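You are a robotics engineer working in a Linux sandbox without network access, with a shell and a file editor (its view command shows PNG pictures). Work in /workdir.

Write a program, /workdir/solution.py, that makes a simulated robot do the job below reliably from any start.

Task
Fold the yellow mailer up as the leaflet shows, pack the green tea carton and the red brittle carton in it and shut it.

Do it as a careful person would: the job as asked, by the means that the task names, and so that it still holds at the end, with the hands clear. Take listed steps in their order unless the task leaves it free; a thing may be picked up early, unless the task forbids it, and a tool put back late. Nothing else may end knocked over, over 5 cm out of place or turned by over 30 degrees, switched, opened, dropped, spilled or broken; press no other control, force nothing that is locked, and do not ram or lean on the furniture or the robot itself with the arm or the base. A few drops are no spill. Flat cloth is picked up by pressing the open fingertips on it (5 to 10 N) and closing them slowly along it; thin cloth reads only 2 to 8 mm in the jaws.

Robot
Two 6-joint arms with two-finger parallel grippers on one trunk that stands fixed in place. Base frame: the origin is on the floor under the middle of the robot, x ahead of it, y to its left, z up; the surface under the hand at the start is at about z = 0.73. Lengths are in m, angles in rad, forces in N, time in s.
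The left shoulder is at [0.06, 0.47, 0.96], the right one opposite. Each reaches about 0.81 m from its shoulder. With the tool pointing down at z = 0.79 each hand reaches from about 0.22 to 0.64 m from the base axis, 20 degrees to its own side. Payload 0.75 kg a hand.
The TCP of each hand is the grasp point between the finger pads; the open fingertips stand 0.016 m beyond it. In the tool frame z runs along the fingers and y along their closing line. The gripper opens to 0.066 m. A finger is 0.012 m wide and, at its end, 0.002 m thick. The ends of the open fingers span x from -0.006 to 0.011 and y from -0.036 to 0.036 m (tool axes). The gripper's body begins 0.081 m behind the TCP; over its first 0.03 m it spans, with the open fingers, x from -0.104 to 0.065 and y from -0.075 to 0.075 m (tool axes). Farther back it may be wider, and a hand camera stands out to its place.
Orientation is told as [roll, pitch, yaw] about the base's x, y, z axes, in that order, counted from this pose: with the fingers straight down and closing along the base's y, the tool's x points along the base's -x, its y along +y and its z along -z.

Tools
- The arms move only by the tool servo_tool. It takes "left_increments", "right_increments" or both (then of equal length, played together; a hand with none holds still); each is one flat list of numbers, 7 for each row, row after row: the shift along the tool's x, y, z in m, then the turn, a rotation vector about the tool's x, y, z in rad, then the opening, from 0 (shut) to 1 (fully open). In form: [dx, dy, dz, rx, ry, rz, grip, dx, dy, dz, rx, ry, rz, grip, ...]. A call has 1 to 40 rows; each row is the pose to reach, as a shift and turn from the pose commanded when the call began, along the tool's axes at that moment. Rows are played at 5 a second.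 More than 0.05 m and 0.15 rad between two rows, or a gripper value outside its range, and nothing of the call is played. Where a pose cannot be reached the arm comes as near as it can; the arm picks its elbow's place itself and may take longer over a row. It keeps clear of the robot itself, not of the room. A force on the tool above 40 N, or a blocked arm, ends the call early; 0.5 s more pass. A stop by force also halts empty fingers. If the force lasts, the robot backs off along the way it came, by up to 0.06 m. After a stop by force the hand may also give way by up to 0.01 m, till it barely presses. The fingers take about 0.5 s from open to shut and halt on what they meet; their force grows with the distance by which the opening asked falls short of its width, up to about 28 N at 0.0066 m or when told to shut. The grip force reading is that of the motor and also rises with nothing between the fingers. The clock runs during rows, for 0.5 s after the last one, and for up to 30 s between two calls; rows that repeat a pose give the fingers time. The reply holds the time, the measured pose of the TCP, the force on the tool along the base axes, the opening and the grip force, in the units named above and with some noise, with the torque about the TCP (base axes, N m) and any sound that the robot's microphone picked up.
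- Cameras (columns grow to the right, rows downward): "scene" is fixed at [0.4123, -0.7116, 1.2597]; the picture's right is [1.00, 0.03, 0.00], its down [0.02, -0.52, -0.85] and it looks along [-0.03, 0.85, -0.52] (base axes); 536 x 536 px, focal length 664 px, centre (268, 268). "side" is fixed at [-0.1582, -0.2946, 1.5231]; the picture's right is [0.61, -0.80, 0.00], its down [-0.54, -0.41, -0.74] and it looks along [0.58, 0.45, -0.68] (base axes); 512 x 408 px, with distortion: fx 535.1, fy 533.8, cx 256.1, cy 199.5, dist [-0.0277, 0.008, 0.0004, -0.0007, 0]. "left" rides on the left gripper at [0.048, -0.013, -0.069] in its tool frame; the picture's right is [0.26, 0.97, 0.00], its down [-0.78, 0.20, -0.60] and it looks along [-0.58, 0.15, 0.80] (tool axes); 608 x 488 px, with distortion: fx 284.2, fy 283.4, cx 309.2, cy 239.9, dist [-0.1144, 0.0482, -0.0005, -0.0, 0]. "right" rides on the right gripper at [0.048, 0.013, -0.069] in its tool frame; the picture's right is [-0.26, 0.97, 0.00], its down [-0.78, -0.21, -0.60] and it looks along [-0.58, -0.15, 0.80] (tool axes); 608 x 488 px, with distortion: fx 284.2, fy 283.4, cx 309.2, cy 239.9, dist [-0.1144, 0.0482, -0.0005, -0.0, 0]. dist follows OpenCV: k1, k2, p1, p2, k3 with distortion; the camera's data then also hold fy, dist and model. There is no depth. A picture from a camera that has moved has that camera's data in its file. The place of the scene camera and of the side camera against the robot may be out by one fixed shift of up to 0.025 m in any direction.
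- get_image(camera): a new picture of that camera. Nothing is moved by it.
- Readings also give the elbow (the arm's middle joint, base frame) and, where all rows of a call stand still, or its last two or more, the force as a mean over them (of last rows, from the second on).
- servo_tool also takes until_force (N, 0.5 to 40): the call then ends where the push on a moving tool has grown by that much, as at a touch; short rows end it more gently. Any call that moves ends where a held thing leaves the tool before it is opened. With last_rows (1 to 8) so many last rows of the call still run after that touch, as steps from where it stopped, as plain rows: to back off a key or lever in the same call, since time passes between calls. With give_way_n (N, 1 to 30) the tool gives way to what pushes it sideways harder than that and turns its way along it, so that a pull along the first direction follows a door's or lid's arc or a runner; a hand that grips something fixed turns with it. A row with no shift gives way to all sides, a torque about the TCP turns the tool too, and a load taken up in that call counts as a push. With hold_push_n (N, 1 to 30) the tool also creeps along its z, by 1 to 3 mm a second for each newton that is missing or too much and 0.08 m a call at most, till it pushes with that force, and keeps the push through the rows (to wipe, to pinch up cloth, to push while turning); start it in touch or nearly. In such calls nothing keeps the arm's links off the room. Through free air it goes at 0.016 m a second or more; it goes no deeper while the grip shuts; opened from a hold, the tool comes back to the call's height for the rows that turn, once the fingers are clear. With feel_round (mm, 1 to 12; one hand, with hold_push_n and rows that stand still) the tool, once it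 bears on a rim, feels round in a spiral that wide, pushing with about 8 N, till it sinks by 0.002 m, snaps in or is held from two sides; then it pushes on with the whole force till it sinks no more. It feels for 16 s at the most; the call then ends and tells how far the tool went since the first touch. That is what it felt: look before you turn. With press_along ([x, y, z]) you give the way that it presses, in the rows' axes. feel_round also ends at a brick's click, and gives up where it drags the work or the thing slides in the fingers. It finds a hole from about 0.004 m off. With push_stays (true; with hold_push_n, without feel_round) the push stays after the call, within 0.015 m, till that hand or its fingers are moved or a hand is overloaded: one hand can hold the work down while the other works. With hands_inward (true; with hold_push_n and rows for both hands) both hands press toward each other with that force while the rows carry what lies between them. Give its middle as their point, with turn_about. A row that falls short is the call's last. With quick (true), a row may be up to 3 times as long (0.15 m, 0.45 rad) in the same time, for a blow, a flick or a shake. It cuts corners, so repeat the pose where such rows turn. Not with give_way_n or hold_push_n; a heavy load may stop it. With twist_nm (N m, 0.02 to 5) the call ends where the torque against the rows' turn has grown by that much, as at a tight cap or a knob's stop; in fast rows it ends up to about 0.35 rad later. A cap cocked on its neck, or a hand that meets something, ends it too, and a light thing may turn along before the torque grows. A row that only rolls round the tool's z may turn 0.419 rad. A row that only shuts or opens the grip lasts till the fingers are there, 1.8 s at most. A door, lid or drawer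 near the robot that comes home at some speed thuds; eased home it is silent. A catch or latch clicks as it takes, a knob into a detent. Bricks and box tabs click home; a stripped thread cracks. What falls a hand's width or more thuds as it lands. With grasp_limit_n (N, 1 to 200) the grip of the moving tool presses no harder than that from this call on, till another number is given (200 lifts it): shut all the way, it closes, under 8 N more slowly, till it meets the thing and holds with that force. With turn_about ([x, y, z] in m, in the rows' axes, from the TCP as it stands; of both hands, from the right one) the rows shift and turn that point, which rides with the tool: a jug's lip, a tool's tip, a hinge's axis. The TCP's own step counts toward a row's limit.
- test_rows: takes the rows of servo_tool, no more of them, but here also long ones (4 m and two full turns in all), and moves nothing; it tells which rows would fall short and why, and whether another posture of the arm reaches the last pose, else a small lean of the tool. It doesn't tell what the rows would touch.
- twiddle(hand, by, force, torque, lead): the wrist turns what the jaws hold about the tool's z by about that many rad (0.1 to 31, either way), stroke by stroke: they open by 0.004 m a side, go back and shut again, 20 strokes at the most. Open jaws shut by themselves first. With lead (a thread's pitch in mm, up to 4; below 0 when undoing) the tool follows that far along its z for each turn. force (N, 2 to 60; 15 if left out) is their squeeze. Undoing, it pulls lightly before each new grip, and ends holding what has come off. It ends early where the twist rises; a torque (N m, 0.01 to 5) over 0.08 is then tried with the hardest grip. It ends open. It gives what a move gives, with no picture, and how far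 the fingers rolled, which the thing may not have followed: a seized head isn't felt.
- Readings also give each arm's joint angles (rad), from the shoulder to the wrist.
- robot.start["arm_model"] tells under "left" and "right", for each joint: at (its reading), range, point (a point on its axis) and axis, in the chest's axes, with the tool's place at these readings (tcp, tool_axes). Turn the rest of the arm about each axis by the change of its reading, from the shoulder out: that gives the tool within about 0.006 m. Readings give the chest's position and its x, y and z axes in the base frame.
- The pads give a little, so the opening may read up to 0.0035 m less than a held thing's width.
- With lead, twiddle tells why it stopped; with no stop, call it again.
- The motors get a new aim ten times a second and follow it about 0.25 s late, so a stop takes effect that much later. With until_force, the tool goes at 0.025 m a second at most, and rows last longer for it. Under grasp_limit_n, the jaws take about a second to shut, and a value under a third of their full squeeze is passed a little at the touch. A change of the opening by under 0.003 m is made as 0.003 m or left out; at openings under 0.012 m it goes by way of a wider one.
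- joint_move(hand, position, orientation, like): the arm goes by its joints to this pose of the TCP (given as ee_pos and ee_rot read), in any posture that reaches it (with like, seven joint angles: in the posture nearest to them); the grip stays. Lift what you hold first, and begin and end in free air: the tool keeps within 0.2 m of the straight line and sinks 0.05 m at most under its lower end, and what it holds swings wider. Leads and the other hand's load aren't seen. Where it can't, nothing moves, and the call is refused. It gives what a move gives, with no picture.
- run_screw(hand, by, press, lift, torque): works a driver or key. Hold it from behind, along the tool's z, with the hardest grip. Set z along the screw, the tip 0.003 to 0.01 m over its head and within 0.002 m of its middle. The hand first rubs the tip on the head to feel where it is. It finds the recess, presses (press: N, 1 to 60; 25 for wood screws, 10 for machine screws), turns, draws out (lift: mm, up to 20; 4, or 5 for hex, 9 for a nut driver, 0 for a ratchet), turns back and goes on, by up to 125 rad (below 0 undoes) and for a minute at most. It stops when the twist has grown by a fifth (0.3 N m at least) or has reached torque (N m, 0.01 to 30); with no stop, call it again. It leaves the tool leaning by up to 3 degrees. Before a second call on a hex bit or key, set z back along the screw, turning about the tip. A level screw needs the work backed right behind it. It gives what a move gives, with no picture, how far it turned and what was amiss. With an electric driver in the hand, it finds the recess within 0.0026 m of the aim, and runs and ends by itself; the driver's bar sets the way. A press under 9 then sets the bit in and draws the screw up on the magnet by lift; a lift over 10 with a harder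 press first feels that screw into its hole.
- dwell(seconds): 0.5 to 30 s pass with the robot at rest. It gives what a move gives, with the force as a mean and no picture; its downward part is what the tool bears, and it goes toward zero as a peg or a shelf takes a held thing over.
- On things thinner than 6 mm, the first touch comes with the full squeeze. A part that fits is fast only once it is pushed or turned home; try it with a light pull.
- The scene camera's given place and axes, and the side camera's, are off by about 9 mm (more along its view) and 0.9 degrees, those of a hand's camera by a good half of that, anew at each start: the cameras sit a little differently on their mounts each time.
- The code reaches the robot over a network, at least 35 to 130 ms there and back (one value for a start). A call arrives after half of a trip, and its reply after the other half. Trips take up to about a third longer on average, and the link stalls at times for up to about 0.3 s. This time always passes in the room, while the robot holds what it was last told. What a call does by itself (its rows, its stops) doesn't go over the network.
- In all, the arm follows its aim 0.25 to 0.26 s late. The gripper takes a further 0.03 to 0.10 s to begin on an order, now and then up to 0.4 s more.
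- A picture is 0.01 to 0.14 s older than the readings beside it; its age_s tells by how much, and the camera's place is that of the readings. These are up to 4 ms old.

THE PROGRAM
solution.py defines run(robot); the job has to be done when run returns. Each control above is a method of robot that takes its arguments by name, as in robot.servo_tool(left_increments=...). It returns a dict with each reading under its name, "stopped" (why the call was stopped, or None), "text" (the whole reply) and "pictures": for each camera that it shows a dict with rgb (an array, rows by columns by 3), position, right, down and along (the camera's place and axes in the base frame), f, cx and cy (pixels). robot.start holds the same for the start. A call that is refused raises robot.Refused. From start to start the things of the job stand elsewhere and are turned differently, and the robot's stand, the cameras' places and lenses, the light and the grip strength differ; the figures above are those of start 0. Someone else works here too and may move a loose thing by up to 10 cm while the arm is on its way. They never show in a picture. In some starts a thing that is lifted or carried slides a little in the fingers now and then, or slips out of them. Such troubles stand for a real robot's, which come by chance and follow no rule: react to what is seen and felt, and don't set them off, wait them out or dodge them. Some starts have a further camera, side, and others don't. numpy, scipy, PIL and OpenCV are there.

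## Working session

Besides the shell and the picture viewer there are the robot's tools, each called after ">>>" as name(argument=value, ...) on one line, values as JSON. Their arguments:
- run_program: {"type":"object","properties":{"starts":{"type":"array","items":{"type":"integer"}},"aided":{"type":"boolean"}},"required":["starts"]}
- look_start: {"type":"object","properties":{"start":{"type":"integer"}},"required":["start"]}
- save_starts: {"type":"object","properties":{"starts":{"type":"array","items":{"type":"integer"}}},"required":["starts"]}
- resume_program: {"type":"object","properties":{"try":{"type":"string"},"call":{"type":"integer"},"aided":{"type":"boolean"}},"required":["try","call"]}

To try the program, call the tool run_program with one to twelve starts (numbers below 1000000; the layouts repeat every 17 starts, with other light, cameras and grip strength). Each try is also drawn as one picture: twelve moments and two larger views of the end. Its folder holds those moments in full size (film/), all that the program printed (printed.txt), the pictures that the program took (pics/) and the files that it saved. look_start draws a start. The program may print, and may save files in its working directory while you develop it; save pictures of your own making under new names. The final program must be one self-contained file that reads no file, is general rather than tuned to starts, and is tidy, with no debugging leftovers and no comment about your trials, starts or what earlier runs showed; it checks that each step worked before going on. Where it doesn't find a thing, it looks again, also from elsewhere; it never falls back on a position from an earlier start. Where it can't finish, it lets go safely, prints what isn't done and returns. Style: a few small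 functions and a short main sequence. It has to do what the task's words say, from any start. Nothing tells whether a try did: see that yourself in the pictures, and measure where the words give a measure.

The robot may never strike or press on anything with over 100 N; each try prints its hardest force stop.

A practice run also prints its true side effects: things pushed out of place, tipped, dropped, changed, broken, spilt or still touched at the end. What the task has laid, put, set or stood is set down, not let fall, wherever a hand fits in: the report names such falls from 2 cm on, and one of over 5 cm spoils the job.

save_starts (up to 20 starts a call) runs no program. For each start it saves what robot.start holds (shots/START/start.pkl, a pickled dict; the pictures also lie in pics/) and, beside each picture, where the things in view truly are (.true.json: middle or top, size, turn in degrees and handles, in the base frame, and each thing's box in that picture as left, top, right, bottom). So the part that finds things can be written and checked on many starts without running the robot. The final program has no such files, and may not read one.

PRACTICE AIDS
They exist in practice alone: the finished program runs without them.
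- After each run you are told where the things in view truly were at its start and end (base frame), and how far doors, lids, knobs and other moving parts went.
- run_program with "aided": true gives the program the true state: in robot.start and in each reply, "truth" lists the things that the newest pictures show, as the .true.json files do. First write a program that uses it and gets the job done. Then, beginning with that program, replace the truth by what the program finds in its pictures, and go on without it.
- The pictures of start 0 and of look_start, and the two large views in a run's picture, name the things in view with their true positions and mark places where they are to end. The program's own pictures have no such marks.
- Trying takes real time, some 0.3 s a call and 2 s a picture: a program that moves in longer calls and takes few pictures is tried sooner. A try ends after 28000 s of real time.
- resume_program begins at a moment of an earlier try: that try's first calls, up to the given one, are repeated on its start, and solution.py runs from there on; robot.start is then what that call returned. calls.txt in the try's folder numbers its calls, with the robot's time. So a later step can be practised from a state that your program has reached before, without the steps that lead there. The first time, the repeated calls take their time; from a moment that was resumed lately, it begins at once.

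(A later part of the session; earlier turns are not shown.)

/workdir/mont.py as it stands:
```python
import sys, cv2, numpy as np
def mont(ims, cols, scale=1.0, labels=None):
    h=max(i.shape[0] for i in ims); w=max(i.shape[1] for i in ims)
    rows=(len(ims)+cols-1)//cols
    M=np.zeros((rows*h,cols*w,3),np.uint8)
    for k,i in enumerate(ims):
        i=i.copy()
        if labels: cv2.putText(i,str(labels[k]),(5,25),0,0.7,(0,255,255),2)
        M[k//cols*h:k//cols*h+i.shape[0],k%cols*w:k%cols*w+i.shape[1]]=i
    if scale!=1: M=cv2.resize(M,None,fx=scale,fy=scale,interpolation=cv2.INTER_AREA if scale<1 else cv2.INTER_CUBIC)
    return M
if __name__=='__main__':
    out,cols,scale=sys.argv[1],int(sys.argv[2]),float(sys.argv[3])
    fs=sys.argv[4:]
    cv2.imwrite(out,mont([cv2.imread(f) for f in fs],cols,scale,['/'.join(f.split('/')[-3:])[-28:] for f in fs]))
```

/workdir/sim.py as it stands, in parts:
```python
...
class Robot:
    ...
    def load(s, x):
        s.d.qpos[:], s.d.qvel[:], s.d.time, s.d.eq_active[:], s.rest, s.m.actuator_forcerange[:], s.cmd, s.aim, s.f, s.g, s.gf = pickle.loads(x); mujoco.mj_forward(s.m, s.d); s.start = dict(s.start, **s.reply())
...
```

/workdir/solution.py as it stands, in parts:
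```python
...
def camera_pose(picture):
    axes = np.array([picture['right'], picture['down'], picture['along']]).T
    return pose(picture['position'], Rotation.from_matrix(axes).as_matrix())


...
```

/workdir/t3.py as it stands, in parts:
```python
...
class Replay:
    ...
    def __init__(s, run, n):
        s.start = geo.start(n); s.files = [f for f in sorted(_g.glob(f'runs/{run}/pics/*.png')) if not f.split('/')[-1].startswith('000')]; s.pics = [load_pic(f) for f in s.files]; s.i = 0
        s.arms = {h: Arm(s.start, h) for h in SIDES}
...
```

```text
truly, at the end (base frame, m): yellow mailer middle [0.372, 0.03, 0.732], turned -86.0 degrees; yellow mailer right wall top middle [0.378, -0.06, 0.796], turned to 92.9 degrees (shut 90.0, open 0.0); yellow mailer left wall top middle [0.366, 0.12, 0.796], turned to 94.8 degrees (shut 90.0, open 0.0); yellow mailer right outer wall middle [0.378, -0.063, 0.764], turned to 89.6 degrees (shut 90.0, open 0.0); yellow mailer right lid wing middle [0.378, -0.052, 0.772], turned to 89.0 degrees (shut 90.0, open 0.0); yellow mailer left outer wall middle [0.366, 0.123, 0.764], turned to 89.6 degrees (shut 90.0, open 0.0); yellow mailer left lid wing middle [0.367, 0.112, 0.772], turned to 89.0 degrees (shut 90.0, open 0.0); yellow mailer right inner wall middle [0.377, -0.056, 0.764], turned to 86.5 degrees (shut 90.0, open 0.0); yellow mailer left inner wall middle [0.366, 0.116, 0.764], turned to 84.6 degrees (shut 90.0, open 0.0); banded mug middle [0.389, -0.324, 0.77], turned -174.0 degrees; banded cup middle [0.282, -0.324, 0.762], turned -174.0 degrees; yellow mailer lid middle [0.372, 0.03, 0.796], turned to 89.8 degrees (shut 90.0, open 0.0); yellow mailer tuck flap middle [0.318, 0.026, 0.766], turned to 89.9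 degrees (shut 90.0, open 0.0); yellow mailer front wall middle [0.315, 0.026, 0.764], turned to 89.2 degrees (shut 90.0, open 0.0); brass spoon middle [0.49, -0.32, 0.744], turned -90.0 degrees; yellow mailer back wall middle [0.428, 0.034, 0.764], turned to 91.2 degrees (shut 90.0, open 0.0)
truly, parts that move: yellow mailer right outer wall turns from 90 (shut) to 0 (open) degrees: -0 at the start, -0 to 90.4 on the way, 89.6 at the end; yellow mailer right wall top turns from 90 (shut) to 0 (open) degrees: 0 at the start, -0.4 to 92.9 on the way, 92.9 at the end; yellow mailer right inner wall turns from 90 (shut) to 0 (open) degrees: 0 at the start, 0 to 107.9 on the way, 86.5 at the end; yellow mailer right front ear turns from 90 (shut) to 0 (open) degrees: -0 at the start, -31 to 150.5 on the way, 89.5 at the end; yellow mailer right back ear turns from 90 (shut) to 0 (open) degrees: 0 at the start, -11 to 156.1 on the way, 89.5 at the end; yellow mailer front wall turns from 90 (shut) to 0 (open) degrees: 0 at the start, 0 to 147.9 on the way, 89.2 at the end; yellow mailer back wall turns from 90 (shut) to 0 (open) degrees: -0 at the start, -0 to 141.5 on the way, 91.2 at the end; yellow mailer right lid wing turns from 90 (shut) to 0 (open) degrees: 0 at the start, -19.9 to 93.7 on the way, 89 at the end
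The mailer is folded, packed and shut.

start 777777: the program ran to its end; ended at 656 s after 338 calls; force stops 0; side effects: none; picture: runs/064_start777777/film.png
truly, at the start (base frame, m): yellow mailer middle [0.296, 0.143, 0.731], turned -65.0 degrees; green tea carton middle [0.415, 0.476, 0.739], turned -19.0 degrees; yellow mailer inside top [0.299, 0.145, 0.733], turned -65.0 degrees; red brittle carton middle [0.532, -0.112, 0.738], turned 18.0 degrees; yellow mailer left lid wing middle [0.412, 0.313, 0.731], turned to -0.0 degrees (shut 90.0, open 0.0); yellow mailer left back ear middle [0.328, 0.284, 0.731], turned to 0.0 degrees (shut 90.0, open 0.0); yellow mailer left inner wall middle [0.214, 0.323, 0.731], turned to 0.0 degrees (shut 90.0, open 0.0); yellow mailer left wall top middle [0.229, 0.291, 0.731], turned to 0.0 degrees (shut 90.0, open 0.0); yellow mailer left outer wall middle [0.243, 0.258, 0.731], turned to -0.0 degrees (shut 90.0, open 0.0); yellow mailer right front ear middle [0.264, 0.002, 0.731], turned to -0.0 degrees (shut 90.0, open 0.0); yellow mailer right outer wall middle [0.348, 0.029, 0.731], turned to -0.0 degrees (shut 90.0, open 0.0); yellow mailer right wall top middle [0.363, -0.004, 0.731], turned to 0.0 degrees (shut 90.0, open 0.0); yellow mailer right inner wall middle [0.377, -0.036, 0.731], turned to 0.0 degrees (shut 90.0, open 0.0); yellow mailer lid middle [0.456, 0.216, 0.731], turned to -0.0 degrees (shut 90.0, open 0.0); yellow mailer tuck flap middle [0.532, 0.251, 0.731], turned to -0.0 degrees (shut 90.0, open 0.0); yellow mailer front wall middle [0.215, 0.106, 0.731], turned to 0.0 degrees (shut 90.0, open 0.0)
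truly, at the end (base frame, m): yellow mailer middle [0.365, 0.025, 0.732], turned -89.0 degrees; yellow mailer right wall top middle [0.367, -0.065, 0.796], turned to 93.2 degrees (shut 90.0, open 0.0); yellow mailer left wall top middle [0.362, 0.115, 0.796], turned to 94.8 degrees (shut 90.0, open 0.0); yellow mailer right outer wall middle [0.367, -0.068, 0.764], turned to 89.6 degrees (shut 90.0, open 0.0); yellow mailer right lid wing middle [0.368, -0.057, 0.77], turned to 89.1 degrees (shut 90.0, open 0.0); yellow mailer left outer wall middle [0.362, 0.119, 0.764], turned to 89.6 degrees (shut 90.0, open 0.0); yellow mailer left lid wing middle [0.364, 0.107, 0.77], turned to 89.1 degrees (shut 90.0, open 0.0); yellow mailer right inner wall middle [0.367, -0.061, 0.764], turned to 86.1 degrees (shut 90.0, open 0.0); yellow mailer left inner wall middle [0.362, 0.111, 0.764], turned to 84.5 degrees (shut 90.0, open 0.0); banded mug middle [0.389, -0.325, 0.77], turned -174.0 degrees; yellow mailer lid middle [0.365, 0.025, 0.794], turned to 91.2 degrees (shut 90.0, open 0.0); yellow mailer tuck flap middle [0.311, 0.024, 0.763], turned to 88.4 degrees (shut 90.0, open 0.0); yellow mailer front wall middle [0.308, 0.024, 0.764], turned to 89.2 degrees (shut 90.0, open 0.0); yellow mailer back wall middle [0.42, 0.027, 0.764], turned to 91.2 degrees (shut 90.0, open 0.0); brass spoon middle [0.49, -0.32, 0.744], turned -90.0 degrees; cup tray middle [0.34, -0.37, 0.738], turned -90.0 degrees
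truly, parts that move: yellow mailer left lid wing turns from 90 (shut) to 0 (open) degrees: -0 at the start, -24 to 93.4 on the way, 89.1 at the end; yellow mailer left back ear turns from 90 (shut) to 0 (open) degrees: 0 at the start, -4 to 159.9 on the way, 89.5 at the end; yellow mailer left inner wall turns from 90 (shut) to 0 (open) degrees: 0 at the start, 0 to 108.4 on the way, 84.5 at the end; yellow mailer left wall top turns from 90 (shut) to 0 (open) degrees: 0 at the start, 0 to 96.1 on the way, 94.8 at the end; yellow mailer left outer wall turns from 90 (shut) to 0 (open) degrees: -0 at the start, -0 to 90.4 on the way, 89.6 at the end; yellow mailer right front ear turns from 90 (shut) to 0 (open) degrees: -0 at the start, -48.9 to 146.5 on the way, 89.5 at the end; yellow mailer right outer wall turns from 90 (shut) to 0 (open) degrees: -0 at the start, -0 to 90.4 on the way, 89.6 at the end; yellow mailer right wall top turns from 90 (shut) to 0 (open) degrees: 0 at the start, -0.5 to 93.2 on the way, 93.2 at the end
The mailer is folded, packed and shut.
```

```bash
cd /workdir && python3 - <<'E'
import glob,os,json,cv2,numpy as np
rows=[]
for d in sorted(glob.glob('runs/064_start*'),key=lambda d:int(d.split('start')[1])):
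    P=sorted(glob.glob(d+'/pics/*.png')); N={int(os.path.basename(p)[:3]):p for p in P}
    lone=lambda s:[p for n,p in sorted(N.items()) if p.endswith(s+'.png') and n+1 not in N and n-1 not in N]
    def over(s):
        L=[p for p in lone(s) if abs(json.load(open(p[:-3]+'json'))['position'][1]-.06)<.09 and json.load(open(p[:-3]+'json'))['position'][2]>.88]
        return L[-1]
    ims=[cv2.resize(cv2.imread(over(s)),(240,192)) for s in ('left','right')]
    f=cv2.imread(sorted(glob.glob(d+'/film/*.png'))[-1]); h,w=f.shape[:2]; ims.append(cv2.resize(f[int(h*.3):int(h*.85),int(w*.25):int(w*.9)],(226,192)))
    r=np.hstack(ims); cv2.putText(r,d.split('start')[1],(4,18),0,.6,(0,255,255),2); rows.append(r)
cv2.imwrite('v/c.png',np.hstack([np.vstack(rows[:6]),np.vstack(rows[6:])]))
E
for d in runs/06[34]_start*; do grep -h Trouble $d/printed.txt | sed "s/stopped in row [0-9]* //; s/; the commanded.*//; s|^|${d##*start} |"; done; md5sum solution.py runs/064_start144/solution.py runs/063_start132/solution.py; ls runs/064_start145/pics | grep png | tail -22 | tr '\n' ' '
```

```text
133 Trouble: (right hand): the held thing left the tool
133 Trouble: the lid does not stay shut.
136 Trouble: the green tea carton is not in the fingers.
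136 Trouble: the back wall does not stand.
136 Trouble: (left hand): the held thing left the tool
139 Trouble: (right hand): the held thing left the tool
140 Trouble: the back wall does not stand.
141 Trouble: the wings are not inside.
143 Trouble: the back wall does not stand.
145 Trouble: (right hand): the held thing left the tool
145 Trouble: the wings are not inside.
148 Trouble: a pose is out of reach.
148 Trouble: the green tea carton is not in the fingers.
30017 Trouble: the wing does not come off the table.
40529 Trouble: (right hand): the held thing left the tool
40529 Trouble: the red brittle carton is not in the fingers.
40529 Trouble: (right hand): the held thing left the tool
40529 Trouble: (right hand): the held thing left the tool
b4f1f05b0084b8a2b8232ac217b3d757  solution.py
b4f1f05b0084b8a2b8232ac217b3d757  runs/064_start144/solution.py
b4f1f05b0084b8a2b8232ac217b3d757  runs/063_start132/solution.py
361_scene.png 362_side.png 375_right.png 376_left.png 377_scene.png 378_side.png 387_left.png 388_right.png 389_scene.png 390_side.png 392_left.png 393_right.png 394_scene.png 395_side.png 402_right.png 403_left.png 404_scene.png 405_side.png 410_right.png 411_left.png 412_scene.png 413_side.png 
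```

View /workdir/v/c.png

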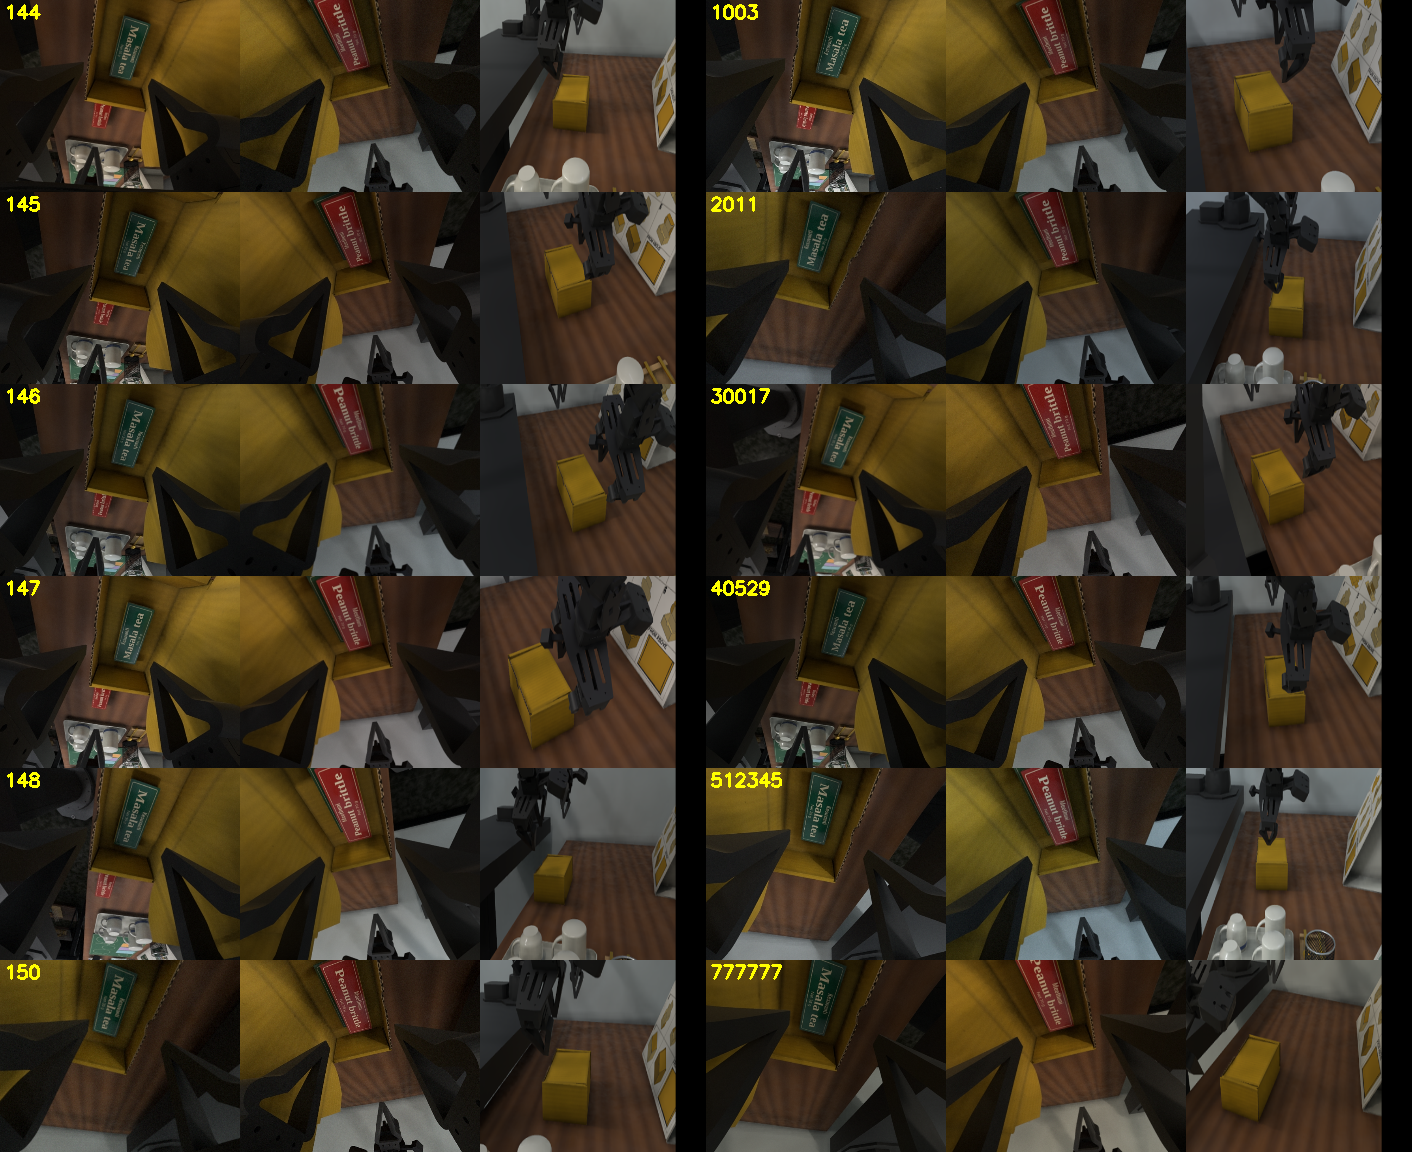

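```bash
cd /workdir && P=runs/064_start145/pics; python3 mont.py v/b.png 4 0.5 $P/375_right.png $P/376_left.png $P/377_scene.png $P/378_side.png; grep -nE "^\s*#|\b(trial|earlier run|start [0-9]|debug|truth|aided)\b" solution.py | head -30; head -32 solution.py
```

```text
34:# ---------------------------------------------------------------- geometry
85:# ---------------------------------------------------------------- the mailer
133:# ---------------------------------------------------------------- the arms
293:# ---------------------------------------------------------------- seeing the mailer
517:# ---------------------------------------------------------------- seeing the table and the cartons
580:# ---------------------------------------------------------------- the cell
653:# ---------------------------------------------------------------- calibration
716:# ---------------------------------------------------------------- keeping track of the mailer
759:# ---------------------------------------------------------------- moving the hands and the mailer
884:# ---------------------------------------------------------------- folding: the front and back walls
1022:# ---------------------------------------------------------------- folding: the sides
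1165:# ---------------------------------------------------------------- packing
1337:# ---------------------------------------------------------------- shutting
1520:# ---------------------------------------------------------------- the job
"""Folds the yellow mailer, packs the two cartons in it and shuts it.

The mailer's frame has its origin under the middle of the floor panel, x toward the lid and y to
the left. Places on the mailer are given in mm and degrees for its left half and mirrored for the right.
"""
import re
from collections import namedtuple
from contextlib import suppress
from copy import copy
from functools import partial
from itertools import product

import cv2
import numpy as np
from scipy.optimize import least_squares
from scipy.spatial.transform import Rotation

TABLE = 0.73
BOARD = 2.6
OPENING = 0.066
SIDES = {'left': 1, 'right': -1}
OTHER = {'left': 'right', 'right': 'left'}


class Trouble(Exception):
    """A step did not work out."""


def check(condition, complaint):
    if not condition:
        raise Trouble(complaint)
```

View /workdir/v/b.png

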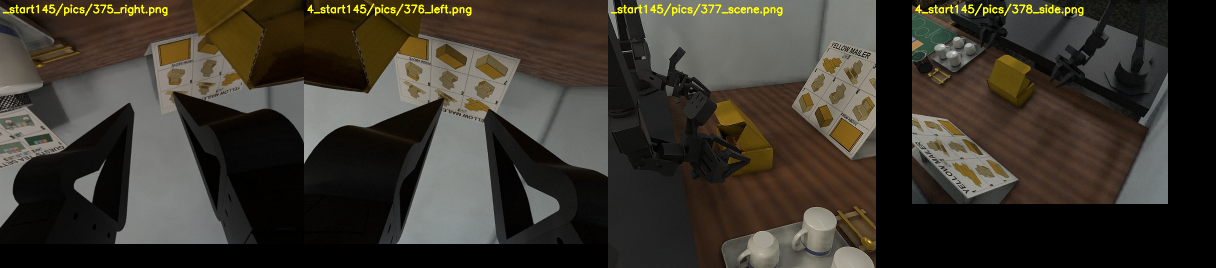

